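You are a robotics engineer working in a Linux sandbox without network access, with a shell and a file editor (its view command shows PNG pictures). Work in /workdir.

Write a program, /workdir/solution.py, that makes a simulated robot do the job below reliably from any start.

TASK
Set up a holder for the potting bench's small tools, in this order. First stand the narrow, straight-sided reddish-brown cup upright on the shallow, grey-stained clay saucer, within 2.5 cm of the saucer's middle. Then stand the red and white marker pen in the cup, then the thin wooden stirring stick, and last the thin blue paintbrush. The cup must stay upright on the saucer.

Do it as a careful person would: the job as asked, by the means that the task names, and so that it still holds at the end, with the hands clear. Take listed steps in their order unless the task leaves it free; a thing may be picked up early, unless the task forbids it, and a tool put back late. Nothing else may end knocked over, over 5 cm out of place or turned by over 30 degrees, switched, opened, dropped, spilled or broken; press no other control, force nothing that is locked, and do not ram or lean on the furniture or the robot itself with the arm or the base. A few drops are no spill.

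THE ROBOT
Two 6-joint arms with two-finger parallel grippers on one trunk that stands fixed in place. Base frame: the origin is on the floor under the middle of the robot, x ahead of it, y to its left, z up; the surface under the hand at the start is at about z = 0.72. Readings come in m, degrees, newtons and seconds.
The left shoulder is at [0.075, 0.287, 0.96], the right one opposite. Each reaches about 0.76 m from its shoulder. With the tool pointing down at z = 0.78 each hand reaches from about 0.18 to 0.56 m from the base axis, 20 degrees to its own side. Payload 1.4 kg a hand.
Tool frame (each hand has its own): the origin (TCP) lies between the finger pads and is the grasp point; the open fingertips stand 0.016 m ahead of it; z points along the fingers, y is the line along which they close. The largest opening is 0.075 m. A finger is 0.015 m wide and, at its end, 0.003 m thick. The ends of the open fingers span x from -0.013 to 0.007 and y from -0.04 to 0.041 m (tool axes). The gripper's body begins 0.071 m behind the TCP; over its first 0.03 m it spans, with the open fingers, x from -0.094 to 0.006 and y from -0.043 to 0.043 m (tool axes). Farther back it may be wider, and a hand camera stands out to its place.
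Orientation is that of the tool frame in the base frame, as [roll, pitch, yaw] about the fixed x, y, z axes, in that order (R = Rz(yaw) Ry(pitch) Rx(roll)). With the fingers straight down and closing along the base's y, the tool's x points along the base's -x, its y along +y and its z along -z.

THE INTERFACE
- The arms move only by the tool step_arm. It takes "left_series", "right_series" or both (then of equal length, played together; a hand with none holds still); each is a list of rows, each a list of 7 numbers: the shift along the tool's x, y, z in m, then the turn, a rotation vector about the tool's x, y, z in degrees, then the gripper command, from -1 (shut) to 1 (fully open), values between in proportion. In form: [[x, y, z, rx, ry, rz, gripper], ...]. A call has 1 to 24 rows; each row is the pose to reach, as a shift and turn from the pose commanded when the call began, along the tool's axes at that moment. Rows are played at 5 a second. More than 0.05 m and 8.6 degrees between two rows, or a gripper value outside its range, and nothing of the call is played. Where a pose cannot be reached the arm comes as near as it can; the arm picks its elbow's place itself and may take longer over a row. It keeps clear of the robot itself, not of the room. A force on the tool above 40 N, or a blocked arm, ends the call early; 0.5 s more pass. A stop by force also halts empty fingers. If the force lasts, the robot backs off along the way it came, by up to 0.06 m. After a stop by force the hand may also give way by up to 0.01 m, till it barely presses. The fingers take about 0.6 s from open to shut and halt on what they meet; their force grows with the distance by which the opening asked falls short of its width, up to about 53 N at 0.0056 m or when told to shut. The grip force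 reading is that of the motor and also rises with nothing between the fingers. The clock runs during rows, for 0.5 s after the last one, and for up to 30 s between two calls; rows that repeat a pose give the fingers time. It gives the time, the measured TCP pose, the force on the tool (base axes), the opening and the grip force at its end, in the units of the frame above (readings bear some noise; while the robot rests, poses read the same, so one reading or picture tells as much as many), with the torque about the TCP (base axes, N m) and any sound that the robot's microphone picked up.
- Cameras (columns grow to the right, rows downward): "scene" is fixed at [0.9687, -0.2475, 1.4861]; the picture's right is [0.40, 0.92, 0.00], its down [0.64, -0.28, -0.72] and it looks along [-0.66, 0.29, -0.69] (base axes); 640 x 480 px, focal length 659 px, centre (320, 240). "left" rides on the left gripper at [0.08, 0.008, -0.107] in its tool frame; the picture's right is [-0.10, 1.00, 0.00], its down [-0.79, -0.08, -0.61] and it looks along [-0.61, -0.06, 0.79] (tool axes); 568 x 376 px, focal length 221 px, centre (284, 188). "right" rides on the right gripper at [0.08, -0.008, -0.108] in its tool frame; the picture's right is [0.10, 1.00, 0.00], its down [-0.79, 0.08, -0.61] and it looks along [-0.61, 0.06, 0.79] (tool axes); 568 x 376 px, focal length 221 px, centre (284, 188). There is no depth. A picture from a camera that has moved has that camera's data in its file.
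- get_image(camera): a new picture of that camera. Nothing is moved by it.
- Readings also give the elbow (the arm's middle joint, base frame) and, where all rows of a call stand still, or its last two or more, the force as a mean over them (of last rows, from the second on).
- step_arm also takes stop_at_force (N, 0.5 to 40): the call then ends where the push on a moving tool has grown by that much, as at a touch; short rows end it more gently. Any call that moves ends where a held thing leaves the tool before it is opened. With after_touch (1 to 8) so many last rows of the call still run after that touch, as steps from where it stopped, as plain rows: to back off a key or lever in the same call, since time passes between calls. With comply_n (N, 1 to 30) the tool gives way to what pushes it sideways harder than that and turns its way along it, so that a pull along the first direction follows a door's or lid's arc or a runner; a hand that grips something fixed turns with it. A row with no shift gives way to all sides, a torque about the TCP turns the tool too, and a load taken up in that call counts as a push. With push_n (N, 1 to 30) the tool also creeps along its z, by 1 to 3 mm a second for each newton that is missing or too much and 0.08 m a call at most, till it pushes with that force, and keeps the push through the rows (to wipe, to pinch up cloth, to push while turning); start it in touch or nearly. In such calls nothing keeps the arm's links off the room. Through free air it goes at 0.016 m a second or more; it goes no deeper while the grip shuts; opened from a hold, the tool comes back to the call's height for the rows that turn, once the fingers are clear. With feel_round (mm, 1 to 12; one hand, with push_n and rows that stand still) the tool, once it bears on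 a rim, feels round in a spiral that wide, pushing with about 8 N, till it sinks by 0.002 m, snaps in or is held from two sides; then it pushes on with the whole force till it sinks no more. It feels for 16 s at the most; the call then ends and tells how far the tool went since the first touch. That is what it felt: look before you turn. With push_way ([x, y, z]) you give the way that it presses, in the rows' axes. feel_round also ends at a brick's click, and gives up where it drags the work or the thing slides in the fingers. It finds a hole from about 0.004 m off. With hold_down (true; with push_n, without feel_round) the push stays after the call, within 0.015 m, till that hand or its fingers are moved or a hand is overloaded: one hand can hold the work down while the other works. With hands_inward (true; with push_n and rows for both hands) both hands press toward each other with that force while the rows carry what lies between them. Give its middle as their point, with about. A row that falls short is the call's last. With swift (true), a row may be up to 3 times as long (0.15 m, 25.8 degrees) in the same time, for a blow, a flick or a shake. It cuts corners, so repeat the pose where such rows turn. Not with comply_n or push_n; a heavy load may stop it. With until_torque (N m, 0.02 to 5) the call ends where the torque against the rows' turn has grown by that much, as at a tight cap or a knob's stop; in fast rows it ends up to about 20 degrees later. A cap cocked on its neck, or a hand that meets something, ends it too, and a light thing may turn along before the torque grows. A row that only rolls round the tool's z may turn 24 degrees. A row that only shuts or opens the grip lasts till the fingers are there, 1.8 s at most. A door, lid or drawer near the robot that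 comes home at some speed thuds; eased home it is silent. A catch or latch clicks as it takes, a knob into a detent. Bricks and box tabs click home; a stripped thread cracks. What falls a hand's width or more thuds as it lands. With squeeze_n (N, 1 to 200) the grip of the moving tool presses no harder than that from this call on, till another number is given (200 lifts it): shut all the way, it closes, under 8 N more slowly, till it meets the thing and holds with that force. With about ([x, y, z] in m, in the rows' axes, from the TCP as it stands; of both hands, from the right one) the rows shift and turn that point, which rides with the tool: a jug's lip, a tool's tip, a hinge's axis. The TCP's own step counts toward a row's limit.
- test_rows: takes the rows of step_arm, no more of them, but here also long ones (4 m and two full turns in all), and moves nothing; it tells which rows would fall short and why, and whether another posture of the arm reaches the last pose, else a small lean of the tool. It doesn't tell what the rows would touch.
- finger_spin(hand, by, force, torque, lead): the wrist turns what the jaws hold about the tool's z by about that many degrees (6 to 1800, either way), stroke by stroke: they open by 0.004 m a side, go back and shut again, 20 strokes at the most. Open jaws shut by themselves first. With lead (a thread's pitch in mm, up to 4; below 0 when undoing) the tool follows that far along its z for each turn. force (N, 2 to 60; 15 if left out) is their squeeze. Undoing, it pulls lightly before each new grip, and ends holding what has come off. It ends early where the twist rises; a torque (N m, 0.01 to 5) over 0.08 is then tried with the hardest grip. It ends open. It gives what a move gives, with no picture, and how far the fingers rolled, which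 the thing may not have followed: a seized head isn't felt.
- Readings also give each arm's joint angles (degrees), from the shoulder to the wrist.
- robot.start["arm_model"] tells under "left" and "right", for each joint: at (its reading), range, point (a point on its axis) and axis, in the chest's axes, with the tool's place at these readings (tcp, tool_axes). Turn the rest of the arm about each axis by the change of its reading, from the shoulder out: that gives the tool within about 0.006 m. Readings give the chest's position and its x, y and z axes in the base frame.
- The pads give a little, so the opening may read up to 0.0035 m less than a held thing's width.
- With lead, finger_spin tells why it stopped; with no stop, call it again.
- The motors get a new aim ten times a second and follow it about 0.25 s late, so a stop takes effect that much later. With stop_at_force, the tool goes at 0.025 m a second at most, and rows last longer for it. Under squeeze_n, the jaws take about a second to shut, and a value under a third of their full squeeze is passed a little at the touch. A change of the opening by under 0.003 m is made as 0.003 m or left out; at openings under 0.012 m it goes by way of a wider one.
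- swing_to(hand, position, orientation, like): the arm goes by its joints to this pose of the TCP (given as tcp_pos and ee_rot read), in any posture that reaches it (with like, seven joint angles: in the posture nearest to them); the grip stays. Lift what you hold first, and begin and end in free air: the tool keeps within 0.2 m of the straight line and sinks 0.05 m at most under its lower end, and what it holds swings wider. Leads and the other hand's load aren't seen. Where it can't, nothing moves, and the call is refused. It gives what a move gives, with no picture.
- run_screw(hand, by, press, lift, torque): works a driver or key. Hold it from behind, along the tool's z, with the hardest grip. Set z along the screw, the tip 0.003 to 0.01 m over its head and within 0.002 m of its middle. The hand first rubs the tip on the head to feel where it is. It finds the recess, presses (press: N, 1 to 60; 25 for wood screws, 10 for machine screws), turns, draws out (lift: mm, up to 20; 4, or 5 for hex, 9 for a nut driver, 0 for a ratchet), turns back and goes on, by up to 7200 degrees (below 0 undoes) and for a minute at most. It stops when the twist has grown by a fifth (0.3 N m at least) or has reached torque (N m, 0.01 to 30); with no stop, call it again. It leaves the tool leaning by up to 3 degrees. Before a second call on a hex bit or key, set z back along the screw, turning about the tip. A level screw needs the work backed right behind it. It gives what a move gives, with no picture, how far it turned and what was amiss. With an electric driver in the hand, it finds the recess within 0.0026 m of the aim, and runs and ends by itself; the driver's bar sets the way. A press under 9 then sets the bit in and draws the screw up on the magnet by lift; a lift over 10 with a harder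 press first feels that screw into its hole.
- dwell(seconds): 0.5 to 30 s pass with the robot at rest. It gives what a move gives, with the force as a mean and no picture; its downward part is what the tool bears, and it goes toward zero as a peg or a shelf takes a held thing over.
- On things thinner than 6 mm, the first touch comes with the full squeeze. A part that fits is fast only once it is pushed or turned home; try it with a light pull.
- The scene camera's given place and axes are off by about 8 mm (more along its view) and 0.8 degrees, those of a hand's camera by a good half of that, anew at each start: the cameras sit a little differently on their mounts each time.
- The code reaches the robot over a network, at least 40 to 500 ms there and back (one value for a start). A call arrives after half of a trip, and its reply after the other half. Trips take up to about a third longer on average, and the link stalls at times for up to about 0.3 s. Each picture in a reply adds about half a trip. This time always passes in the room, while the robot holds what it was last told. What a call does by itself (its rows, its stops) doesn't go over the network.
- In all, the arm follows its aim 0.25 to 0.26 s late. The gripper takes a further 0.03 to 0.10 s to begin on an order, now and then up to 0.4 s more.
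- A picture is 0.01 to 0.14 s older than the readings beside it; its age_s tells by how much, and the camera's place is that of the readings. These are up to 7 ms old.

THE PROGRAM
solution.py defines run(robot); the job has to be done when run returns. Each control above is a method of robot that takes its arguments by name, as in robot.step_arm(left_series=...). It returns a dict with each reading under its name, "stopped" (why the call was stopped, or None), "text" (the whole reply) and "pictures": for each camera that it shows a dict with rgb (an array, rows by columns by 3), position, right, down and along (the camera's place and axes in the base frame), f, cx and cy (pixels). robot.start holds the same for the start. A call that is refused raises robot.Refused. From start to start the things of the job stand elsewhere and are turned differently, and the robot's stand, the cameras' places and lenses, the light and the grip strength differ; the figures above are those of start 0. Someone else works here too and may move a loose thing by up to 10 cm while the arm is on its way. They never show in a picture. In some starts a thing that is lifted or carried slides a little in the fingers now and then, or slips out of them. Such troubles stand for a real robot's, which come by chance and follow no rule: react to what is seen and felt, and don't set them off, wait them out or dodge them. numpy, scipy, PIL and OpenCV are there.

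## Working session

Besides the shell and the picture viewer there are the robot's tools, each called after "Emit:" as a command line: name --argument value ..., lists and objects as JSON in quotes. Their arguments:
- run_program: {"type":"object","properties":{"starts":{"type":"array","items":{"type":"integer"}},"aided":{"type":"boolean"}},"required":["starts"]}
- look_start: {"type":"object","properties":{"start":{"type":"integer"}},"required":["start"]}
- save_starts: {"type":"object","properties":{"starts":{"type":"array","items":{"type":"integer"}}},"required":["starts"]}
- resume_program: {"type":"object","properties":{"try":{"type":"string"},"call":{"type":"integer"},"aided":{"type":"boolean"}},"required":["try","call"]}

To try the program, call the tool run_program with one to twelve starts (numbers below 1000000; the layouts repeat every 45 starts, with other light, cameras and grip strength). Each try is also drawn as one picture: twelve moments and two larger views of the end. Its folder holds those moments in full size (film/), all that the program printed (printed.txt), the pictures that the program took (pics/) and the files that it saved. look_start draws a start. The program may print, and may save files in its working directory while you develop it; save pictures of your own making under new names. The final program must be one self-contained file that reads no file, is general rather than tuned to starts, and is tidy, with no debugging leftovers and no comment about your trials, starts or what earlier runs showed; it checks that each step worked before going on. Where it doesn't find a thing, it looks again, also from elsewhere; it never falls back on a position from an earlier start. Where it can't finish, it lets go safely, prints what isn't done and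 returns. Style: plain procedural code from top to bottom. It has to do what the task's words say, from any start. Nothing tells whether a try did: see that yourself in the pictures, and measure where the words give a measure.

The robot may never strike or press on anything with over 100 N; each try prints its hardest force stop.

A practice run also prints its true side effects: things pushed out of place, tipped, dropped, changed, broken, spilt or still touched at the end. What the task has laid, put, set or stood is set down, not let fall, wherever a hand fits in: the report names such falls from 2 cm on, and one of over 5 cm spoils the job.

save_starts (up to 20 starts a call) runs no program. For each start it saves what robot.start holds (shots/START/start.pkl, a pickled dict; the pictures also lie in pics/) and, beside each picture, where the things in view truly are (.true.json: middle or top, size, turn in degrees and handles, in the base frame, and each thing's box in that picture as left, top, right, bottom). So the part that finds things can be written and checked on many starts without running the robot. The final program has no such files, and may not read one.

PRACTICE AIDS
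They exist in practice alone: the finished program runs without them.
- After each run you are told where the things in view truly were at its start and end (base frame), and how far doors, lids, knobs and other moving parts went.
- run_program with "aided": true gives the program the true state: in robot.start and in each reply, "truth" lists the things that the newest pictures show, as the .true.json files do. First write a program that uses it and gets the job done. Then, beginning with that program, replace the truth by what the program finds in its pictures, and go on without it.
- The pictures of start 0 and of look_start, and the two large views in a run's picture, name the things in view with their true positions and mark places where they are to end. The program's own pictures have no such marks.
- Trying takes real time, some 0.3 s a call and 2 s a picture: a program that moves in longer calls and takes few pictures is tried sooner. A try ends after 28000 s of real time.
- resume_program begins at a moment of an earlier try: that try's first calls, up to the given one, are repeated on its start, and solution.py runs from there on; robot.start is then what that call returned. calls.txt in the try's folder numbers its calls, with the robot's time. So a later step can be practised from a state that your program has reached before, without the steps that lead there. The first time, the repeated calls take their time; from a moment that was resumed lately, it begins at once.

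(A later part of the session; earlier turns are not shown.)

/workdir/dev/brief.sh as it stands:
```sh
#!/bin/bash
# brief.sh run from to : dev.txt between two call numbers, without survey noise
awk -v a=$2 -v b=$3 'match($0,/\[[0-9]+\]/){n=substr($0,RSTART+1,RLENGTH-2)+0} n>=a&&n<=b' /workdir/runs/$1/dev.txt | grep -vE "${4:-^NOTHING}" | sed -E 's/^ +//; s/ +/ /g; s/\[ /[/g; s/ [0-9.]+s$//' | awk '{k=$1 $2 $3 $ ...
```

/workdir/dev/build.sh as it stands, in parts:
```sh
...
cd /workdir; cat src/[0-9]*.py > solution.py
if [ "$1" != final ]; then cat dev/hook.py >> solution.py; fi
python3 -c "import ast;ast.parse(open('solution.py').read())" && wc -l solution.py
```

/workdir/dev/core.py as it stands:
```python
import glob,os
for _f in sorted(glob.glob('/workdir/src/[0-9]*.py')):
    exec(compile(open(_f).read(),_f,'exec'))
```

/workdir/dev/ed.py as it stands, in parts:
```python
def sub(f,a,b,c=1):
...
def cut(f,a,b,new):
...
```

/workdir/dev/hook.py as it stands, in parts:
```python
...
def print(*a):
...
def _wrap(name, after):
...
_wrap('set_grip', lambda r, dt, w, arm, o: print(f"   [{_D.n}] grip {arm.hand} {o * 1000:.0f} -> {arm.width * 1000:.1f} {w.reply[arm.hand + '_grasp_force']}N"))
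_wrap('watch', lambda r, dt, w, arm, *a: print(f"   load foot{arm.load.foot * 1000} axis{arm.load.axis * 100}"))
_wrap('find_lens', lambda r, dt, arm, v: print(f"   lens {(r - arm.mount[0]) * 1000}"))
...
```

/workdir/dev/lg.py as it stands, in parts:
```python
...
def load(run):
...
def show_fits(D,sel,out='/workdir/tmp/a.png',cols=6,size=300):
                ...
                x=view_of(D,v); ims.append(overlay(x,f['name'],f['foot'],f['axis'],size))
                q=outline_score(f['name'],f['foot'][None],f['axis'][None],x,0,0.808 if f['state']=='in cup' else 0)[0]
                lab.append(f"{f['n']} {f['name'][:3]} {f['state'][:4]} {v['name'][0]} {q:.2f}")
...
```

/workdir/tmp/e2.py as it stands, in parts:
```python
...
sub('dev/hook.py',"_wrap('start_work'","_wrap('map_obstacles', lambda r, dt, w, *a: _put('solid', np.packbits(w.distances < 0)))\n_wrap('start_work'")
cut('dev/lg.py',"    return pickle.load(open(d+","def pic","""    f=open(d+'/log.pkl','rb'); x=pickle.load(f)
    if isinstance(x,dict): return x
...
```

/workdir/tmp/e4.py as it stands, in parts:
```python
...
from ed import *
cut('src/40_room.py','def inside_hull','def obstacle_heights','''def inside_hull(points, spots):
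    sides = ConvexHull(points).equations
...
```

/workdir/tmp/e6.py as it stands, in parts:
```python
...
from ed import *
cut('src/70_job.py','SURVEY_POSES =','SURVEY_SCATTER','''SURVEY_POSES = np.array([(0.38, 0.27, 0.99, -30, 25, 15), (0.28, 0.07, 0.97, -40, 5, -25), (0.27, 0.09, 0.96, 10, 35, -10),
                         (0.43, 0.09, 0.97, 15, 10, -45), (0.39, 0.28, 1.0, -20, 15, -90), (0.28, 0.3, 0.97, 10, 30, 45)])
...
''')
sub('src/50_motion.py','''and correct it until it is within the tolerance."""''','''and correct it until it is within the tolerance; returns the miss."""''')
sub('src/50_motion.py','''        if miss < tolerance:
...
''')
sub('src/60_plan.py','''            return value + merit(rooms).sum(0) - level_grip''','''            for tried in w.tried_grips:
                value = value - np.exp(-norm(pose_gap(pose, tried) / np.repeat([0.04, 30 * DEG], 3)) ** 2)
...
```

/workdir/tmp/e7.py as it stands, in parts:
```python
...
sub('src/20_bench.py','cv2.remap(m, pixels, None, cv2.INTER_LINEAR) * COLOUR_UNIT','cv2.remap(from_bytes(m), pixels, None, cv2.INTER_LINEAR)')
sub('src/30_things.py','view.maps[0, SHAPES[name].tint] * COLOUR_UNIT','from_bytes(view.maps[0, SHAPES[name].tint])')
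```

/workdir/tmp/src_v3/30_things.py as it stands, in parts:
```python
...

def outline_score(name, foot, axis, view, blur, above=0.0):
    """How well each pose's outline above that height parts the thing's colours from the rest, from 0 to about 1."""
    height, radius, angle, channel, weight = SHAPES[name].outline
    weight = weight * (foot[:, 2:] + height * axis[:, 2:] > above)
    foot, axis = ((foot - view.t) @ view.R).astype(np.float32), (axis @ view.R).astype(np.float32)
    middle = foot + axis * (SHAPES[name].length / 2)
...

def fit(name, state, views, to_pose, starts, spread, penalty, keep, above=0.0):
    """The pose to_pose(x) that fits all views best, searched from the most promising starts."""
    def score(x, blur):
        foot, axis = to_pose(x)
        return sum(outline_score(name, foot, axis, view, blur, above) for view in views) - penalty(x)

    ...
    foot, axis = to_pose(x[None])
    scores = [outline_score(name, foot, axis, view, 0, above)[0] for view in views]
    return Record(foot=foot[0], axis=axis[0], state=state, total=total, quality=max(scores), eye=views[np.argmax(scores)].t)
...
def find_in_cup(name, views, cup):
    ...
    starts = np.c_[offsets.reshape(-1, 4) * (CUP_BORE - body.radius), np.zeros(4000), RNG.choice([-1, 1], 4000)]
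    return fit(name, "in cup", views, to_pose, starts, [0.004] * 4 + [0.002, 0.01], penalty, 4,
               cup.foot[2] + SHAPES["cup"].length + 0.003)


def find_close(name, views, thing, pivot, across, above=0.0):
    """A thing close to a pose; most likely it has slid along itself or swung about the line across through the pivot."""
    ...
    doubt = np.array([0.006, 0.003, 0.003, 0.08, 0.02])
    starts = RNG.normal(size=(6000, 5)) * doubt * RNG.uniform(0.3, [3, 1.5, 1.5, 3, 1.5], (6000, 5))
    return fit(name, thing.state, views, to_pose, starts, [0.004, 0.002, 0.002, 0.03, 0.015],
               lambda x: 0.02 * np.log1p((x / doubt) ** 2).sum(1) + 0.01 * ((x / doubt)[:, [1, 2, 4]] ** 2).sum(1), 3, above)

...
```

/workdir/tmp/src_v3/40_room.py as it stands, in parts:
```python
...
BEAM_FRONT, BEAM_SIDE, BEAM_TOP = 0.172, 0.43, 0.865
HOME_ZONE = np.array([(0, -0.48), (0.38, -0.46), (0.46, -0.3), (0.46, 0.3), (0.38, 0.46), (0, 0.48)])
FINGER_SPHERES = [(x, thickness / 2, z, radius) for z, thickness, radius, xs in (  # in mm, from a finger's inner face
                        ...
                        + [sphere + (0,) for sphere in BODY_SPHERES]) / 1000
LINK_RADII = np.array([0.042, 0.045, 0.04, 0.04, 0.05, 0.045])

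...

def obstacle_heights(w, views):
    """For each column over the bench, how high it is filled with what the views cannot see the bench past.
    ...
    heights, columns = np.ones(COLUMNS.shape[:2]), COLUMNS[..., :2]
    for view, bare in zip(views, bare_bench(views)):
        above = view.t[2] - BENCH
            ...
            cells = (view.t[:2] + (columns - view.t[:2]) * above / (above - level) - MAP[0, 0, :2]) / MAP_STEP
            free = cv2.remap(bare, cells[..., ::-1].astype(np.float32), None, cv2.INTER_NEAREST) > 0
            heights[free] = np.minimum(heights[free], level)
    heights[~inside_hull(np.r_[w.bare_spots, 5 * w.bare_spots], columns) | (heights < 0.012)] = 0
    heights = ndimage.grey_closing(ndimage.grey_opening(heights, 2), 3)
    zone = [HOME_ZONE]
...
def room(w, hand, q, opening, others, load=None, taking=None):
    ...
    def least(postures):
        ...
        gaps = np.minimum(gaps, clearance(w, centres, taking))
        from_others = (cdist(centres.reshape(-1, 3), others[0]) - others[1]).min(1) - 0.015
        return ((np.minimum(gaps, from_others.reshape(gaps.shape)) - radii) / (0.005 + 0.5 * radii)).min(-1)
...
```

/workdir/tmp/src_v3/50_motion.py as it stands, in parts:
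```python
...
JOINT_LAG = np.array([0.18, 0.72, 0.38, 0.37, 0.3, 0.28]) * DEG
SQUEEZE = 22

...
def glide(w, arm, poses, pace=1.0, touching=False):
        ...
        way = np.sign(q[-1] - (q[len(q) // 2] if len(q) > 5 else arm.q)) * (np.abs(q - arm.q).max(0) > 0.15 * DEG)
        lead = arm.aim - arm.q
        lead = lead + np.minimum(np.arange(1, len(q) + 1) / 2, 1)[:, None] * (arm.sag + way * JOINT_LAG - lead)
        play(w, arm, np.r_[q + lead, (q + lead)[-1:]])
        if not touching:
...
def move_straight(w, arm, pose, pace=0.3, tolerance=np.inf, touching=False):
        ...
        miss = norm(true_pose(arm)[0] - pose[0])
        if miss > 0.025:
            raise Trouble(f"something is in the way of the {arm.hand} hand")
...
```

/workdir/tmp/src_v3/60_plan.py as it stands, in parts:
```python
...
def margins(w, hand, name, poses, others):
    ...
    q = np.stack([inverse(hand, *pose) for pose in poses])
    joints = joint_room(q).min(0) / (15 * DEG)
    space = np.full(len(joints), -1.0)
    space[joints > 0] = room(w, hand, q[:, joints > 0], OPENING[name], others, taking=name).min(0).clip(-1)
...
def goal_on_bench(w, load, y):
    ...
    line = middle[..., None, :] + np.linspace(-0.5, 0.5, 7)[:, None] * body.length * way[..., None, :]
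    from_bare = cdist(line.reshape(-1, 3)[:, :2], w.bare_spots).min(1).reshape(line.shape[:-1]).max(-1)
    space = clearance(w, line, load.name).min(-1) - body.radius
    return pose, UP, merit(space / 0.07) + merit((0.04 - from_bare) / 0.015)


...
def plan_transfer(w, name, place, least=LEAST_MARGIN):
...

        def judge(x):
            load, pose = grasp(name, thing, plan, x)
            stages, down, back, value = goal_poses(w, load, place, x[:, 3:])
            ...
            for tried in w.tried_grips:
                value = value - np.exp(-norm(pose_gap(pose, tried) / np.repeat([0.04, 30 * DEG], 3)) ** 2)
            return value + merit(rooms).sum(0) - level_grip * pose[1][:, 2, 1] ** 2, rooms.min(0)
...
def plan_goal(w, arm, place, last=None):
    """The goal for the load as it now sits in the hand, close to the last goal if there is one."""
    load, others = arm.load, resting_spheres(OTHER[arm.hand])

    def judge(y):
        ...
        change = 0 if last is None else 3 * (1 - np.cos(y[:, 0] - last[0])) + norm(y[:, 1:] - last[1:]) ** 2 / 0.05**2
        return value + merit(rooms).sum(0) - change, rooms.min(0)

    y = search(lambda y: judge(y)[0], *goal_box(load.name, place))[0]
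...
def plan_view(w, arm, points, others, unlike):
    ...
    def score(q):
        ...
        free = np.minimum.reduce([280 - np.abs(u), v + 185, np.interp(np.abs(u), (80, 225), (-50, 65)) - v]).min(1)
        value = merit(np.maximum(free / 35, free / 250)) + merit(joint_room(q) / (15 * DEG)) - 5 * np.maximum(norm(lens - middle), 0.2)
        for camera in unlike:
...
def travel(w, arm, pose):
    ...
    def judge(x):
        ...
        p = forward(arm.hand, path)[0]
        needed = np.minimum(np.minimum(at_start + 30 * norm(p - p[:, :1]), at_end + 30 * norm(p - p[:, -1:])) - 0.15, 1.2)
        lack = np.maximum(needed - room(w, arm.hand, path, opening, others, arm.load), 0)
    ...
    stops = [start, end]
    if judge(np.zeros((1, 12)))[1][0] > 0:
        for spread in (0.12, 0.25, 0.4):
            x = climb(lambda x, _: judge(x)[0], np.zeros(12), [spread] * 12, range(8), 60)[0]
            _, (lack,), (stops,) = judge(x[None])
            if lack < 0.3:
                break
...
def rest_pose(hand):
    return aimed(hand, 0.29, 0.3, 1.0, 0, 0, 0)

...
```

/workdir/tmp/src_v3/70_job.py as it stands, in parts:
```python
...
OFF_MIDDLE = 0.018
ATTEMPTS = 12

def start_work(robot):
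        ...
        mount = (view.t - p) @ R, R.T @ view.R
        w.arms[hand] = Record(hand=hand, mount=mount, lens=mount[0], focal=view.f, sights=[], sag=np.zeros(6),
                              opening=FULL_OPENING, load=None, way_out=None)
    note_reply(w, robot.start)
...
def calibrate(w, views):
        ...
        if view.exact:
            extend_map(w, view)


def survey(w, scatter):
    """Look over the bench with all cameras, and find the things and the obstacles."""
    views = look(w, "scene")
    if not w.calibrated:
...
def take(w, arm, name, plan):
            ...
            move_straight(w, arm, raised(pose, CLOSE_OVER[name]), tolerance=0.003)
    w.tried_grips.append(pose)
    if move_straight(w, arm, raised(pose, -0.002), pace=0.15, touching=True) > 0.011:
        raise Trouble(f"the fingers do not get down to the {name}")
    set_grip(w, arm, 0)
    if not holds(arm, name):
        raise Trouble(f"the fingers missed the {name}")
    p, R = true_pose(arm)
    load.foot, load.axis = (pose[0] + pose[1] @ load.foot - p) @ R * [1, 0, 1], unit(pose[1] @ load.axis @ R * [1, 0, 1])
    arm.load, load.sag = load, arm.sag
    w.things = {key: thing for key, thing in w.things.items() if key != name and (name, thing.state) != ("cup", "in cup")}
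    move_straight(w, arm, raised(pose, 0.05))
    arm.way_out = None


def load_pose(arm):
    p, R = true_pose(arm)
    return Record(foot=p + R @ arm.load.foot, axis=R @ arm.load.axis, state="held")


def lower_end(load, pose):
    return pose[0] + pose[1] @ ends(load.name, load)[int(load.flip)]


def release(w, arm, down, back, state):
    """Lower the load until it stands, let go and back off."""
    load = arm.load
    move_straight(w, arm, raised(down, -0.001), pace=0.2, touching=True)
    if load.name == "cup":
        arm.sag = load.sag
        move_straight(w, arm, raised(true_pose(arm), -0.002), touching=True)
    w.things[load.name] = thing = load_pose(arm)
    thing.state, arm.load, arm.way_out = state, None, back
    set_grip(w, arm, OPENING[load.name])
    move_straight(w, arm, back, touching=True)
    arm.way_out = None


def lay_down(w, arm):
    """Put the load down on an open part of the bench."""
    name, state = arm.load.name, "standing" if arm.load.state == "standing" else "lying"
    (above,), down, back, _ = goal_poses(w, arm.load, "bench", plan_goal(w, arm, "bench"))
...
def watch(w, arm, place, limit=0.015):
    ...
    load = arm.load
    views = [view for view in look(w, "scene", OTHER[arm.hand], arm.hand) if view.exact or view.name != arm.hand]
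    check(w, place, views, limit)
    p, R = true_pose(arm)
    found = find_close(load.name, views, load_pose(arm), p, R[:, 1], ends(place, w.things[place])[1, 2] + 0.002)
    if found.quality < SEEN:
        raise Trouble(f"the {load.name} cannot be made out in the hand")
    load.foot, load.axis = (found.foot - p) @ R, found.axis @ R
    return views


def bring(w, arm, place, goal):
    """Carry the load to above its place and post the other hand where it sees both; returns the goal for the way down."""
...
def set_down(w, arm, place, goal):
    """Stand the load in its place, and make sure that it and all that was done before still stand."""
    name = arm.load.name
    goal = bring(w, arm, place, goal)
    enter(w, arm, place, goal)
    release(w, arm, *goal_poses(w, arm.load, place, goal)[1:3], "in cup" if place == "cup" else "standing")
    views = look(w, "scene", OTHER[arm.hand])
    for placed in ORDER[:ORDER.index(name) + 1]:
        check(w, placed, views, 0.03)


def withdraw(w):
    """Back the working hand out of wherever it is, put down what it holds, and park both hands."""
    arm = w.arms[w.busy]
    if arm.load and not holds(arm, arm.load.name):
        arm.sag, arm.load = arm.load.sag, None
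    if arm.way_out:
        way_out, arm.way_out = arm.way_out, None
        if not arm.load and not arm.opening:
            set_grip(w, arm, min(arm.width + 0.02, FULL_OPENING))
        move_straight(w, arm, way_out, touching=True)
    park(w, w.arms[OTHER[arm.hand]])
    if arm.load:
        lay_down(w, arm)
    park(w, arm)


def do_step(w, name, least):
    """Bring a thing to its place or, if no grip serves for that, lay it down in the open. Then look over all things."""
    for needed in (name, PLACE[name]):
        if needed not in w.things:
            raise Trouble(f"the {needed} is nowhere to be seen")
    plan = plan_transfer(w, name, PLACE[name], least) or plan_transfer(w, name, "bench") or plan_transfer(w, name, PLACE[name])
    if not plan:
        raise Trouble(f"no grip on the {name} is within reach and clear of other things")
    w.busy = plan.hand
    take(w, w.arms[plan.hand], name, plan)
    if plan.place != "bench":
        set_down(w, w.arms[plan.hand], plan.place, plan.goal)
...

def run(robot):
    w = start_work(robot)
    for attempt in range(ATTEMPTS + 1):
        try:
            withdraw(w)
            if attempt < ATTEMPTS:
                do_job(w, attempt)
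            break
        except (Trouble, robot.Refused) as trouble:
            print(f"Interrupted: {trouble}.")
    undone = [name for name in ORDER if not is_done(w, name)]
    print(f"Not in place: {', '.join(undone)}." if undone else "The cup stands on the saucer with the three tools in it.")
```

```bash
cd /workdir && for r in 117 121 123 127; do echo == $r; grep -E "^PLAN|load foot|Interrupted" runs/009_start$r/dev.txt | sed -E 's/ +/ /g; s/load foot//; s/axis//; s/ goal.*//' | awk '{printf "%s%s", (/^PLAN|Inter/ ? "\n" : ""), $0} END{print ""}' | cut -c1-330; done; dev/brief.sh 009_start127 122 158 'view |at left|cup standing' | head -40
```

```text
== 117

PLAN cup to saucer left side1 flipFalse v-0.01 s60 tilt47 spin-41 [32.5 1.5 44.2] [-62.3 0.3 -78.2] [32.1 0.3 44.5] [-62.4 1.3 -78.1] [35.8 0.1 39. ] [-69.4 1.8 -72. ]
PLAN marker to cup left side-1 flipFalse v0.03 s108 tilt29 spin0
Interrupted: the left arm stopped: stopped in row 7 (left hand): the held thing left the tool; the commanded pose is now the measured one.
PLAN marker to cup right side1 flipFalse v0.01 s118 tilt3 spin-0 [125.8 2.3 14. ] [-99.8 -0.9 -5.9] [122.2 1.4 14. ] [-99.8 -0.5 -6.1] [119.4 2.1 14.5] [-99.8 -0.4 -6.6]
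PLAN stick to cup none
PLAN stick to bench left side1 flipFalse v-0.11 s125 tilt-28 spin-1
PLAN stick to cup left side1 flipTrue v-0.75 s53 tilt-31 spin1 [ 47.2 -0.2 -13.6] [-84.8 -0. 53. ] [ 45.9 -0.1 -10.4] [-86.1 -0.2 50.9] [ 46.1 -0.1 -10.9] [-86. -0. 51.1]
PLAN brush to cup right side1 flipFalse v-1.09 s175 tilt4 spin1 [179.3 1.5 37.8] [-98.8 -0.1 -15.4] [178.4 -1.1 35.8] [-98.9 0.7 -14.9] [178.3 0.7 37.3] [-98.8 0.7 -15.2]
== 121

PLAN cup to saucer right side1 flipFalse v-0.00 s60 tilt50 spin-11 [34.2 -2.7 46. ] [-63.1 1. -77.6] [37.2 -0.7 41.6] [-68. 1.2 -73.3] [34.2 -1.7 46.1] [-62.2 -0.1 -78.3]
PLAN marker to cup right side1 flipFalse v0.08 s123 tilt13 spin1 [116.9 -1.1 47.1] [-94.5 0.1 -32.6] [117.4 -0.6 47. ] [-94.5 -0.1 -32.6] [117.4 -1.1 47.6] [-94.3 0.6 -33.3]
PLAN stick to cup left side1 flipTrue v-0.34 s24 tilt-31 spin0 [22.9 0.6 -0.3] [-84.9 -0.7 52.8] [22.3 0.7 0.4] [-85. -0.6 52.6] [20.9 0.5 2.2] [-85.2 -0.6 52.4]
PLAN brush to cup none
PLAN brush to bench left side1 flipFalse v-0.06 s81 tilt-21 spin-0
PLAN brush to cup right side-1 flipFalse v-0.80 s155 tilt32 spin-1 [-126.9 0.8 98. ] [ 83. -0.8 -55.7] [-128. 0.6 98. ] [ 83.3 -0.5 -55.3] [-127. 1.1 98.4] [ 83. -0.9 -55.8]
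== 123

PLAN cup to saucer right side1 flipFalse v-0.14 s60 tilt36 spin15 [43.8 -2.3 37.1] [-79.8 0.1 -60.3] [40.7 -2.5 39.2] [-77.7 0.7 -63. ] [44.6 -1.4 36.2] [-80.7 0.1 -59.1]
PLAN marker to cup right side1 flipFalse v0.07 s116 tilt10 spin0 [113.7 -0.3 27.9] [-98.1 0.7 -19.3] [113.4 -0.3 27.3] [-98.3 0.8 -18.4] [112.7 -0.3 27.7] [-98.4 0.9 -18. ]
PLAN stick to cup left side1 flipTrue v-0.96 s47 tilt-33 spin1 [ 40.5 -0.3 -10.6] [-84.2 -0.3 53.9] [ 43.6 -0.3 -13.3] [-84. -0.1 54.2] [35. -0.3 -7.8] [-84. -0.1 54.3]
PLAN brush to cup none
PLAN brush to bench right side-1 flipFalse v-0.09 s102 tilt-12 spin1
PLAN brush to cup right side1 flipFalse v-1.03 s179 tilt26 spin-1 [159.8 -0.8 90.7] [-89.3 0.3 -45.1] [159.7 -0.5 90.6] [-89.4 0.1 -44.8] [159.4 -0.5 91.1] [-89.5 0.1 -44.7]
== 127

PLAN cup to saucer right side1 flipFalse v-0.05 s50 tilt47 spin-85 [32.1 -0.7 31. ] [-68.3 1.6 -73.1] [30.3 -1. 36.3] [-63.7 1.1 -77.1] [28.1 -2.5 30.6] [-68.4 1.7 -73. ]
PLAN marker to cup right side-1 flipTrue v0.03 s28 tilt-24 spin-0 [-28.4 1.4 -3.6] [91.2 -0.4 41.1] [-27.7 1.4 -2.8] [91.2 -0.4 41.1] [-33.5 1.5 -5.8] [90.9 -0.6 41.6]
PLAN stick to cup right side1 flipTrue v-0.53 s33 tilt-20 spin3 [32.9 0.3 0.6] [-93.6 -0.5 35.3] [-3.4 0.6 14.1] [-93.3 -0.9 35.9] [32.9 0.4 0.7] [-93.6 -0.5 35.1] [32.7 0.2 0.8] [-93.4 -0.3 35.6] [32.5 0.3 1.2] [-93.6 -0.6 35.2]
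Interrupted: the left arm stopped: it fell short.
PLAN brush to cup none
PLAN brush to bench right side-1 flipFalse v-0.13 s81 tilt-22 spin-0
PLAN brush to cup right side1 flipFalse v-1.07 s137 tilt17 spin0 [132.1 -0. 55.4] [-95. -0.5 -31.3] [158.4 0.7 64.5] [-94.8 -0.7 -31.8] [161. 1.4 65. ] [-94.7 -0.3 -32.1]
[122] grip right 0 -> 6.8 33.1N
TRUTH [123] stirring stick moved 45 to [0.576, -0.289, 0.769] tilt 90
[123] t=292 at right [575.7 -224.8 785.7] q[10 71 37 74 -21 102] err[-3.1 -0.2 -3.4] 1.0deg F[-7.6 -1.9 -1.6] w6.8
goal 207[-13.3 8.2 -11.2 -3. ]
TRUTH [124] stirring stick moved 38 to [0.575, -0.285, 0.807] tilt 94
TRUTH [125] stirring stick moved 44 to [0.568, -0.278, 0.85] tilt 93
TRUTH [126] stirring stick moved 31 to [0.548, -0.273, 0.873] tilt 81
TRUTH [127] stirring stick moved 33 to [0.522, -0.273, 0.894] tilt 60
TRUTH [128] stirring stick moved 37 to [0.49, -0.282, 0.911] tilt 34
TRUTH [129] stirring stick moved 44 to [0.454, -0.297, 0.931] tilt 8
[129] t=316 at right [451.1 -291.2 992.9] q[26 21 105 51 -61 -89] err[-1.2 -0.2 0.9] 0.4deg F[2.3 2.3 -1. ] w6.8
[135] fit stick held q0.75 tot1.78 c[452.3 -293.5 930.9] az96 el-82 err[-1.7 3.5 -0.1] tilt 8/8
load foot[32.9 0.3 0.6] axis[-93.6 -0.5 35.3]
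[135] fit marker in cup q0.86 tot1.56 c[464.7 -285.3 796.4] az85 el-73 err[-1.3 1.7 0.4] tilt 17/74
goal 208[-14.1 9. -11.3 -2.7]
[136] t=334 at right [453.9 -292. 991.4] q[26 22 104 51 -60 -91] err[-0.3 0.9 0.3] 0.5deg F[-3.1 -1.6 -0.5] w6.8
TRUTH [137] stirring stick moved 24 to [0.458, -0.294, 0.907] tilt 9
[137] t=336 at right [453. -288. 966.4] q[26 24 107 47 -60 -90] err[-0.4 -0.7 1.2] 0.1deg F[0.5 -1.3 2.3] w6.8
[140] fit stick held q0.74 tot1.92 c[454. -285.2 868.5] az102 el-81 err[-4. 8.8 -38.5] tilt 9/9
load foot[-3.4 0.6 14.1] axis[-93.3 -0.9 35.9]
TRUTH [141] stirring stick moved 37 to [0.457, -0.298, 0.944] tilt 9
[141] t=341 at right [453.4 -294.7 1004.7] q[25 20 102 54 -60 -92] err[-0.2 0.2 0.7] 0.7deg F[0.3 0.7 -2.8] w6.8
[144] fit stick held q0.80 tot1.76 c[454.9 -294.7 944.1] az109 el-81 err[-2.1 3.3 0.1] tilt 9/9
load foot[32.9 0.4 0.7] axis[-93.6 -0.5 35.1]
TRUTH [145] stirring stick moved 41 to [0.458, -0.293, 0.903] tilt 9
[145] t=346 at right [452.2 -288. 966.4] q[26 24 107 46 -60 -90] err[0.7 -0.4 -2.2] 0.2deg F[1. 0.3 1.2] w6.8
[148] fit stick held q0.81 tot1.94 c[455.7 -290.4 902.8] az104 el-81 err[-2.3 2.6 -0.2] tilt 9/9
load foot[32.7 0.2 0.8] axis[-93.4 -0.3 35.6]
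TRUTH [149] stirring stick moved 33 to [0.455, -0.288, 0.871] tilt 9
[149] t=350 at right [450.3 -283. 931.7] q[27 28 110 41 -60 -88] err[-0.7 -0.3 0.9] 0.3deg F[0.4 -0.4 1.9] w6.8
[152] fit stick held q0.82 tot1.98 c[452.8 -284.9 871.1] az102 el-81 err[-2.2 3.1 0.1] tilt 9/9
load foot[32.5 0.3 1.2] axis[-93.6 -0.6 35.2]
TRUTH [153] stirring stick moved 52 to [0.454, -0.28, 0.82] tilt 9
[153] t=355 at right [448.9 -274.8 881. ] q[28 36 111 34 -60 -86] err[-0.1 -0.7 0.5] 0.1deg F[0. -0.8 0.7] w6.8
TRUTH [154] stirring stick moved 15 to [0.45, -0.292, 0.812] tilt 24
[154] grip right 28 -> 27.9 0.0N
[155] t=360 at right [420. -221.1 931.5] q[38 35 100 63 -59 -67] err[-0.2 -0.1 -4.1] 0.9deg F[-0.6 -1.5 -1.2] w27.9
[157] fit marker in cup q0.88 tot1.71 c[463.7 -281.8 792.7] az82 el-64 err[-0.3 3.2 -0.3] tilt 26/70
[157] fit stick in cup q0.63 tot1.16 c[446.9 -289.9 813. ] az86 el-66 err[-3.1 2.1 1. ] tilt 24/24
Interrupted: the left arm stopped: it fell short.
```

```bash
cd /workdir && cat > dev/t_bare.py <<'E'
import sys; sys.path.insert(0,'/workdir/dev')
import lg,core
from lg import *
class Rb:
    def __init__(s,D): s.D=D; s.start=dict(D['log'][0][2],pictures={c:pic(D,0,c) for c in ('scene','left','right')})
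    def swing_to(s,**k): return s.start
    def get_image(s,camera): return dict(pictures={camera:pic(s.D,s.n,camera)})
ims=[]
for run in sys.argv[1:]:
    D=load(run); F=D['fits'][0]
    rb=Rb(D); w=start_work(rb); views=[]
    for v in F['views'][:-1]:
        rb.n=v['call']; views+=look(w,v['name']); views[-1].rgb=pic(D,v['call'],v['name'])['rgb']
        if len(views)==1: w.map=flatten(views[0])
    calibrate(w,views)
    im=np.zeros(MAP.shape,np.uint8)
    for v in views[::-1]:
        uv=project(v,MAP.astype(float)).astype(np.float32); x=cv2.remap(np.ascontiguousarray(v.rgb[...,::-1]),uv,None,cv2.INTER_LINEAR); m=x.sum(2)>(0 if v.name=='scene' else 200); im[m]=x[m]
    spots = np.concatenate([view.points[:, :2] for arm in w.arms.values() for view in arm.sights]); spots=np.unique(np.round(spots / 0.02), axis=0) * 0.02
    b=np.max(bare_bench(views),0); im[b>0]=(im[b>0]*[0.8,1.1,0.8]).clip(0,255)
    px=lambda s: tuple(((s-MAP[0,0,:2])/MAP_STEP).round().astype(int)[::-1].tolist())
    for s in spots: cv2.circle(im,px(s),2,(0,0,255),-1)
    cv2.polylines(im,[np.array([px(s) for s in spots[ConvexHull(spots).vertices]])],True,(0,255,255),2)
    ims.append(im[::-1,::-1])
cv2.imwrite('/workdir/tmp/a.png',np.vstack([np.hstack(ims[i:i+2]) for i in range(0,len(ims),2)]))
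E
python3 dev/t_bare.py 009_start109 009_start97 009_start127 009_start107
```

```text
(no output)
```

View /workdir/tmp/a.png

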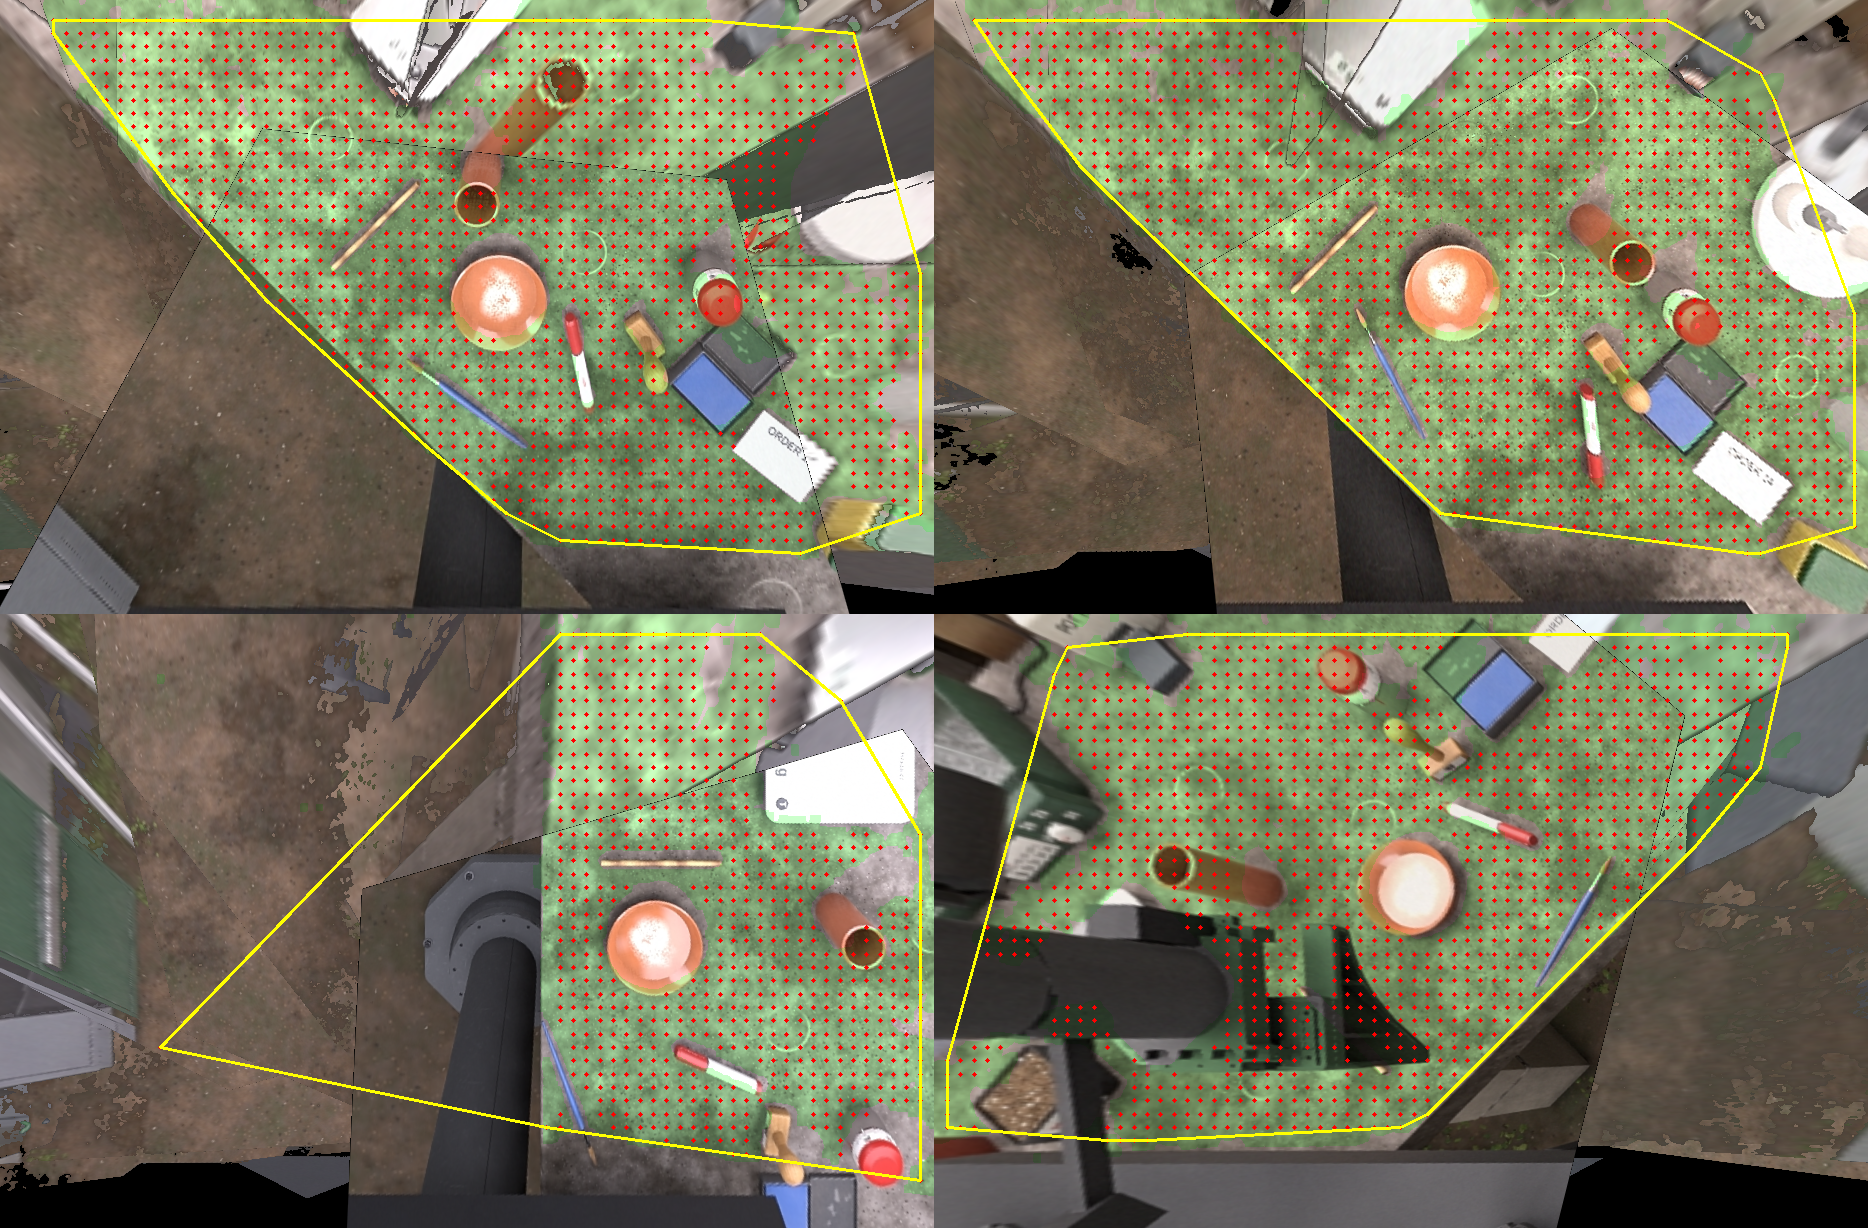

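```bash
cd /workdir && python3 - <<'E'
import sys; sys.path.insert(0,'dev')
from ed import *
# ---- things: leave out the hidden lower part by depth, wider slides
f='src/30_things.py'
sub(f,'''def outline_score(name, foot, axis, view, blur, above=0.0):
    """How well each pose's outline above that height parts the thing's colours from the rest, from 0 to about 1."""
    height, radius, angle, channel, weight = SHAPES[name].outline
    weight = weight * (foot[:, 2:] + height * axis[:, 2:] > above)
''','''def outline_score(name, foot, axis, view, blur, sunk=0.0):
    """How well each pose's outline parts the thing's colours from the rest, from 0 to about 1.

    The lowest part of the thing, as far as it is sunk in another, does not count.
    """
    height, radius, angle, channel, weight = SHAPES[name].outline
    weight = weight * (height * axis[:, 2:] - np.minimum(SHAPES[name].length * axis[:, 2:], 0) > sunk - 1e-4)
''')
sub(f,'penalty, keep, above=0.0):','penalty, keep, sunk=0.0):')
sub(f,'view, blur, above) for view','view, blur, sunk) for view')
sub(f,'view, 0, above)[0]','view, 0, sunk)[0]')
sub(f,'''penalty, 4,
               cup.foot[2] + SHAPES["cup"].length + 0.003)''','penalty, 4, CUP_DEPTH + 0.003)')
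sub(f,'pivot, across, above=0.0):','pivot, across, sunk=0.0):')
sub(f,'''(6000, 5))
    return fit(name, thing.state''','''(6000, 5))
    starts[::3, 0] = RNG.uniform(-0.05, 0.05, 2000)
    return fit(name, thing.state''')
sub(f,'.sum(1), 3, above)','.sum(1), 3, sunk)')

# ---- room
f='src/40_room.py'
sub(f,'HOME_ZONE = ','HOME_ZONE_TOP = 0.89\nHOME_ZONE = ')
sub(f,'LINK_RADII =','BETWEEN_ARMS = 0.035\nLINK_RADII =')
sub(f,'.min(1) - 0.015','.min(1) - BETWEEN_ARMS')
cut(f,'def obstacle_heights','    for view, bare in zip','''def open_bench(bare):
    """For each cell of the map, how far it is from the bench's edge and from what lies on the bench."""
    closed = cv2.morphologyEx(np.max(bare, 0), cv2.MORPH_CLOSE, cv2.getStructuringElement(cv2.MORPH_ELLIPSE, (19, 19)))
    return ndimage.distance_transform_edt(closed) * MAP_STEP


def obstacle_heights(w, views, bare):
    """For each column over the bench, how high it is filled with what the views cannot see the bench past.

    The things of the job are left out, and a wall keeps the arms between the robot and them.
    """
    heights, columns = np.ones(COLUMNS.shape[:2]), COLUMNS[..., :2]
''')
sub(f,'for view, bare in zip(views, bare_bench(views)):','for view, seen in zip(views, bare):')
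sub(f,'cv2.remap(bare, cells','cv2.remap(seen, cells')
sub(f,'''    heights[~inside_hull(np.r_[w.bare_spots, 5 * w.bare_spots], columns) | (heights < 0.012)] = 0
''','''    spots = MAP[w.open_bench > 0.015][::10, :2]
    heights[~inside_hull(np.r_[spots, 5 * spots], columns) | (heights < 0.012)] = 0
    heights[inside_hull(HOME_ZONE, columns) & (heights > HOME_ZONE_TOP - BENCH)] = HOME_ZONE_TOP - BENCH
''')

# ---- motion
f='src/50_motion.py'
sub(f,'SQUEEZE = 22','CUP_SAG = np.array([1.3, 1.3, 1.4, 8, 10, 10]) * DEG  # for each metre of lever\nSQUEEZE = 22')
sub(f,'''        lead = arm.aim - arm.q
        lead = lead + np.minimum(np.arange(1, len(q) + 1) / 2, 1)[:, None] * (arm.sag + way * JOINT_LAG - lead)
''','''        sag = arm.sag + (CUP_SAG * jacobian(arm.hand, q)[:, 2] if arm.load and arm.load.name == "cup" else 0)
        lead = arm.aim - arm.q
        lead = lead + np.minimum(np.arange(1, len(q) + 1) / 2, 1)[:, None] * (sag + way * JOINT_LAG - lead)
''')
sub(f,'if miss > 0.025:','if miss > 0.03:')

# ---- planning
f='src/60_plan.py'
sub(f,'''    joints = joint_room(q).min(0) / (15 * DEG)
''','''    joints = joint_room(q + w.arms[hand].offset).min(0) / (15 * DEG)
''')
sub(f,'''    from_bare = cdist(line.reshape(-1, 3)[:, :2], w.bare_spots).min(1).reshape(line.shape[:-1]).max(-1)
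    space = clearance(w, line, load.name).min(-1) - body.radius
    return pose, UP, merit(space / 0.07) + merit((0.04 - from_bare) / 0.015)
''','''    inland = ndimage.map_coordinates(w.open_bench, np.moveaxis(line - MAP[0, 0], -1, 0)[:2] / MAP_STEP, order=1)
    space = np.stack([clearance(w, line, load.name), inland]).min(-1) - body.radius
    return pose, UP, merit(space[0] / 0.07) + 3 * merit(space[1] / 0.05)
''')
sub(f,'value = value - np.exp(-norm(pose_gap','value = value - 0.5 * np.exp(-norm(pose_gap')
sub(f,'''        return value + merit(rooms).sum(0) - change, rooms.min(0)
''','''        return value + merit(rooms).sum(0) - change - norm(down[0] - start), rooms.min(0)
''')
sub(f,'''    load, others = arm.load, resting_spheres(OTHER[arm.hand])
''','''    load, others, start = arm.load, resting_spheres(OTHER[arm.hand]), true_pose(arm)[0]
''')
sub(f,'merit(joint_room(q) / (15 * DEG)) - 5 * np.maximum(norm(lens - middle), 0.2)','merit(joint_room(q + arm.offset) / (15 * DEG))\n        value -= 5 * np.maximum(norm(lens - middle), 0.2)')
sub(f,'    def judge(x):\n        vias','    def judge(x, gain):\n        vias')
sub(f,'at_start + 30 * norm(p - p[:, :1]), at_end + 30 * norm','at_start + gain * norm(p - p[:, :1]), at_end + gain * norm')
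sub(f,'judge(np.zeros((1, 12)))[1]','judge(np.zeros((1, 12)), 30)[1]')
sub(f,'''        for spread in (0.12, 0.25, 0.4):
            x = climb(lambda x, _: judge(x)[0], np.zeros(12), [spread] * 12, range(8), 60)[0]
            _, (lack,), (stops,) = judge(x[None])
''','''        for spread, gain in ((0.12, 30), (0.25, 30), (0.4, 20), (0.25, 6)):
            x = climb(lambda x, _: judge(x, gain)[0], np.zeros(12), [spread] * 12, range(8), 60)[0]
            _, (lack,), (stops,) = judge(x[None], gain)
''')
sub(f,'aimed(hand, 0.29, 0.3, 1.0, 0, 0, 0)','aimed(hand, 0.2, 0.3, 1.0, 0, 10, 0)')

# ---- job
f='src/70_job.py'
sub(f,'ATTEMPTS = 12','LIFT = 0.05\nATTEMPTS = 20')
sub(f,'''sag=np.zeros(6),
                              opening=FULL_OPENING, load=None, way_out=None)''','''sag=np.zeros(6),
                              offset=np.zeros(6), press=0.002, opening=FULL_OPENING, load=None, way_out=None)''')
sub(f,'''            extend_map(w, view)

''','''            extend_map(w, view)
    for hand, arm in w.arms.items():
        q = inverse(hand, *aimed(hand, *SURVEY_POSES[0]))
        arm.offset = motor_angles(arm, forward(hand, q)[:2]) - q

''')
sub(f,'''    spots = np.concatenate([view.points[:, :2] for arm in w.arms.values() for view in arm.sights])
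    w.bare_spots = np.unique(np.round(spots / 0.02), axis=0) * 0.02
    map_obstacles(w, obstacle_heights(w, views))
''','''    bare = bare_bench(views)
    w.open_bench = open_bench(bare)
    if w.open_bench.max() < 0.04:
        raise Trouble("the bench cannot be made out")
    map_obstacles(w, obstacle_heights(w, views, bare))
''')
cut(f,'    w.tried_grips.append(pose)','def lower_end','''    w.tried_grips.append(pose)
    if move_straight(w, arm, raised(pose, -arm.press), pace=0.15, touching=True) > 0.009 + arm.press:
        raise Trouble(f"the fingers do not get down to the {name}")
    set_grip(w, arm, 0)
    if not holds(arm, name):
        arm.press = min(arm.press + 0.002, 0.008)
        raise Trouble(f"the fingers missed the {name}")
    p, R = true_pose(arm)
    load.foot, load.axis = (pose[0] + pose[1] @ load.foot - p) @ R * [1, 0, 1], unit(pose[1] @ load.axis @ R * [1, 0, 1])
    arm.load = load
    w.things = {key: thing for key, thing in w.things.items() if key != name and (name, thing.state) != ("cup", "in cup")}
    lift(w, arm)


def load_pose(arm):
    p, R = true_pose(arm)
    return Record(foot=p + R @ arm.load.foot, axis=R @ arm.load.axis, state="held")


def load_bottom(arm):
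    return ends(arm.load.name, load_pose(arm))[:, 2].min()


def find_load(arm, views, rim=BENCH):
    """Note how the load now sits in the hand, from its part above that rim; returns whether the views show it."""
    p, R = true_pose(arm)
    found = find_close(arm.load.name, views, load_pose(arm), p, R[:, 1], rim + 0.002 - load_bottom(arm))
    if found.quality > SEEN:
        arm.load.foot, arm.load.axis = (found.foot - p) @ R, found.axis @ R
    return found.quality > SEEN


def lift(w, arm):
    """Raise the load clear of the bench, and higher if it is seen to have slid in the fingers."""
    height = load_bottom(arm) + LIFT
    for _ in range(2):
        if load_bottom(arm) < height - 0.02:
            move_straight(w, arm, raised(true_pose(arm), height - load_bottom(arm)), tolerance=0.008)
            arm.way_out = None
            find_load(arm, look(w, "scene", arm.hand))


''')
cut(f,'    load = arm.load\n    move_straight(w, arm, raised(down, -0.001)','    move_straight(w, arm, back, touching=True)','''    name = arm.load.name
    move_straight(w, arm, raised(down, -0.001), pace=0.2, touching=True)
    w.things[name] = thing = load_pose(arm)
    thing.state, arm.load, arm.way_out = state, None, back
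    if name == "cup":
        move_straight(w, arm, raised(true_pose(arm), -0.002), touching=True)
    set_grip(w, arm, OPENING[name])
''')
cut(f,'    load = arm.load\n    views = [view for view in look(w, "scene", OTHER','def bring','''    views = [view for view in look(w, "scene", OTHER[arm.hand], arm.hand) if view.exact or view.name != arm.hand]
    check(w, place, views, limit)
    if not find_load(arm, views, ends(place, w.things[place])[1, 2]):
        raise Trouble(f"the {arm.load.name} cannot be made out in the hand")
    return views


''')
cut(f,'def withdraw','def do_step','''def withdraw(w):
    """Back the working hand out of wherever it is, put down what it holds, and park both hands."""
    arm = w.arms[w.busy]
    if arm.load and not holds(arm, arm.load.name):
        arm.load, arm.way_out = None, arm.way_out or raised(true_pose(arm), 0.03)
    if arm.way_out:
        way_out, arm.way_out = arm.way_out, None
        if not arm.load and not arm.opening:
            set_grip(w, arm, min(arm.width + 0.025, FULL_OPENING))
        move_straight(w, arm, way_out, touching=True)
    park(w, w.arms[OTHER[arm.hand]])
    if arm.load:
        lay_down(w, arm)
    park(w, arm)


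def let_go(w):
    """Lower a load that has found no place until it or the hand is about to touch something, and release it there."""
    arm = w.arms[w.busy]
    pose, others = true_pose(arm), present_spheres(w.arms[OTHER[arm.hand]])
    drops = np.arange(0, 0.4, 0.003)
    q = inverse(arm.hand, pose[0] - np.outer(drops, UP), pose[1])
    free = (room(w, arm.hand, q, arm.width, others, arm.load) > -0.7) & (joint_room(q) > 0)
    release(w, arm, raised(pose, -drops[np.argmin(free)]), pose, "unseen")


''')
cut(f,'def run(robot)',None,'''def run(robot):
    w = start_work(robot)
    for attempt in range(ATTEMPTS + 3):
        try:
            if attempt > ATTEMPTS and w.arms[w.busy].load:
                let_go(w)
            withdraw(w)
            if attempt < ATTEMPTS:
                do_job(w, attempt)
            break
        except (Trouble, robot.Refused) as trouble:
            print(f"Interrupted: {trouble}.")
    undone = [name for name in ORDER if not is_done(w, name)]
    print(f"Not in place: {', '.join(undone)}." if undone else "The cup stands on the saucer with the three tools in it.")
''')
sub('dev/hook.py',"_wrap('watch', lambda r, dt, w, arm, *a:","_wrap('find_load', lambda r, dt, arm, *a:")
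sub('dev/lg.py',"0.808 if f['state']","0.078 if f['state']")
E
dev/build.sh; cat dev/t_plan.py; cat dev/t_obs.py
```

```text
1525 solution.py
import sys; sys.path.insert(0,'/workdir/dev')
from core import *
import core, truth as TR, time
np.set_printoptions(suppress=True,linewidth=200,precision=2)
NM={'cup':'stick cup','saucer':'clay saucer','marker':'marker pen','stick':'stirring stick','brush':'art brush'}
def world(i):
    T=TR.truth(i); w=Record(things={},arms={},tried_grips=[])
    for n in NM:
        t=T[NM[n]]; c=np.array(t['centre'])
        if n in RODS:
            a=TR.axis(t)*(-1 if n=='marker' else 1); c[2]=BENCH+SHAPES[n].radius; w.things[n]=Record(foot=c-a*SHAPES[n].length/2,axis=a,state='lying')
        else: w.things[n]=Record(foot=np.r_[c[:2],BENCH],axis=UP,state='standing')
    col=COLUMNS[...,:2]; lev=np.zeros(col.shape[:2])
    for k,t in T.items():
        if k in NM.values() or 'size' not in t or t['foot_top_z'][0]<0.7: continue
        d=col-t['centre'][:2]; a=heading(np.array(t['yaw']*DEG))[:2]
        ins=(abs(d@a)<t['size'][0]/2+0.006)&(abs(d@[-a[1],a[0]])<t['size'][1]/2+0.006)
        lev[ins]=np.maximum(lev[ins],(t['foot_top_z'][1]+0.015-BENCH)/VOXEL)
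    zone=[HOME_ZONE]
    for name,thing in w.things.items():
        ends = thing.foot + np.outer([0, SHAPES[name].length], thing.axis)
        zone += [(end + 0.15 * heading(np.arange(12) * 30 * DEG))[:, :2] for end in ends]
    lev[~inside_hull(np.concatenate(zone),col)]=99
    map_obstacles(w,lev*VOXEL)
    g=np.stack(np.meshgrid(np.arange(0.28,0.7,0.02),np.arange(-0.4,0.4,0.02)),-1).reshape(-1,2)
    w.bare_spots=g[clearance(w,np.c_[g,np.full(len(g),BENCH)],None)>0.02]
    return w
def show(i,n,w,p,t):
    load,pose=grasp(n,w.things[n],p,p.grip); st,down,back,val=goal_poses(w,load,p.place,p.goal); o=resting_spheres(OTHER[p.hand])
    m=np.r_[margins(w,p.hand,n,[(a[None],b[None]) for a,b in (pose,raised(pose,HOVER[n]))],o),margins(w,p.hand,n,[(a[None],b[None]) for a,b in (st[0],down,back)],o)][:,0]
    print(i,f'{n:6s} {p.place:6s} {p.hand[0]} {p.side:2d} {int(p.flip)} v{p.value:.2f} line{val:.2f} s{p.grip[0]*1000:.0f} tilt{p.grip[1]/DEG:.0f} spin{p.grip[2]/DEG:.0f}',m.round(1),(inverse(p.hand,*pose)/DEG).round().astype(int),(inverse(p.hand,*down)/DEG).round().astype(int),(p.goal[1:]*1000).round().astype(int),'%.1fs'%(time.time()-t),flush=True)
    return load,down
if __name__=='__main__':
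  for i in map(int,sys.argv[1:]):
    w=world(i)
    for n in ORDER:
      for k in range(3):
        t=time.time()
        p=plan_transfer(w,n,PLACE[n]) or plan_transfer(w,n,'bench')
        if not p: print(i,n,'FAIL'); break
        load,down=show(i,n,w,p,t); ax=down[1]@load.axis
        if p.place=='bench': w.things[n]=Record(foot=down[0]+down[1]@load.foot,axis=ax,state=load.state); continue
        if n=='cup': w.things[n]=Record(foot=w.things['saucer'].foot+SAUCER_FLOOR*UP,axis=UP,state='standing')
        else:
            ax=ax*np.sign(ax[2]); d=unit(ax*[1,1,0]); off=CUP_BORE-SHAPES[n].radius; c=w.things['cup']; k=0.3 if n=='marker' else 1
            w.things[n]=Record(foot=c.foot+CUP_FLOOR*UP-d*off*k,axis=unit(0.075*UP+(1+k)*off*d),state='in cup')
        break
import sys; sys.path.insert(0,'/workdir/dev'); sys.path.insert(0,'/workdir/tmp')
from lg import *
import truth as TR, time
NM={'cup':'stick cup','saucer':'clay saucer','marker':'marker pen','stick':'stirring stick','brush':'art brush'}
def survey_views(D,k=0):
    fs=[f for f in D['fits'] if f['name']=='saucer' and len(f['views'])>5]
    return [view_of(D,v) for v in fs[k]['views']],fs[k]['n']
def all_truth(D,n):
    T={}
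    for k,kw,r in D['log'][:n+1]:
        t=r.get('truth'); t=t.get('things') if isinstance(t,dict) else t
        for x in t or []: T[x['name']]=x
    return T
def world_of(D,k=0):
    views,n=survey_views(D,k); w=Record(things={})
    for f in D['fits']:
        if f['n']==n and f['state'] in('lying','standing') and len(f['views'])>5 and f['name'] not in w.things and f['q']>0.4: w.things[f['name']]=Record(foot=f['foot'],axis=f['axis'],state=f['state'])
    b=np.any(bare_bench(views),0); w.bare_spots=np.unique(np.round(MAP[cv2.erode(b.astype(np.uint8),np.ones((21,21)))>0][:,:2]/0.02),axis=0)*0.02
    return w,views,n
def draw(h,T,s=4):
    im=cv2.applyColorMap((np.clip(h/0.16,0,1)*255).astype(np.uint8),cv2.COLORMAP_JET); im[h==0]=255; im[h>=1]=90
    im=cv2.resize(im,None,fx=s,fy=s,interpolation=cv2.INTER_NEAREST)
    for k,t in T.items():
        if 'size' not in t or t['foot_top_z'][0]<0.7: continue
        a=heading(np.array(t['yaw']*DEG))[:2]; b=np.array([-a[1],a[0]])
        P=[t['centre'][:2]+i*a*t['size'][0]/2+j*b*t['size'][1]/2 for i,j in((1,1),(1,-1),(-1,-1),(-1,1))]
        cv2.polylines(im,[(((np.array(P)-COLUMNS[0,0,:2])/VOXEL+.5)*s)[:,::-1].astype(np.int32)],True,(0,160,0) if k in NM.values() else (255,0,255),1)
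    return np.ascontiguousarray(im[::-1,::-1])
if __name__=='__main__':
    ims=[];lab=[]
    for a in sys.argv[1:]:
        r,k=(a.split(':')+['0'])[:2]; D=load(r); w,views,n=world_of(D,int(k)); t=time.time(); h=obstacle_heights(w,views); print(a,time.time()-t)
        T=all_truth(D,n); ims.append(draw(h,T)); lab.append(a)
    print({k:(t['size'],t['foot_top_z']) for k,t in T.items() if 'size' in t})
    sheet(ims,'tmp/a.png',2,1,lab)
```

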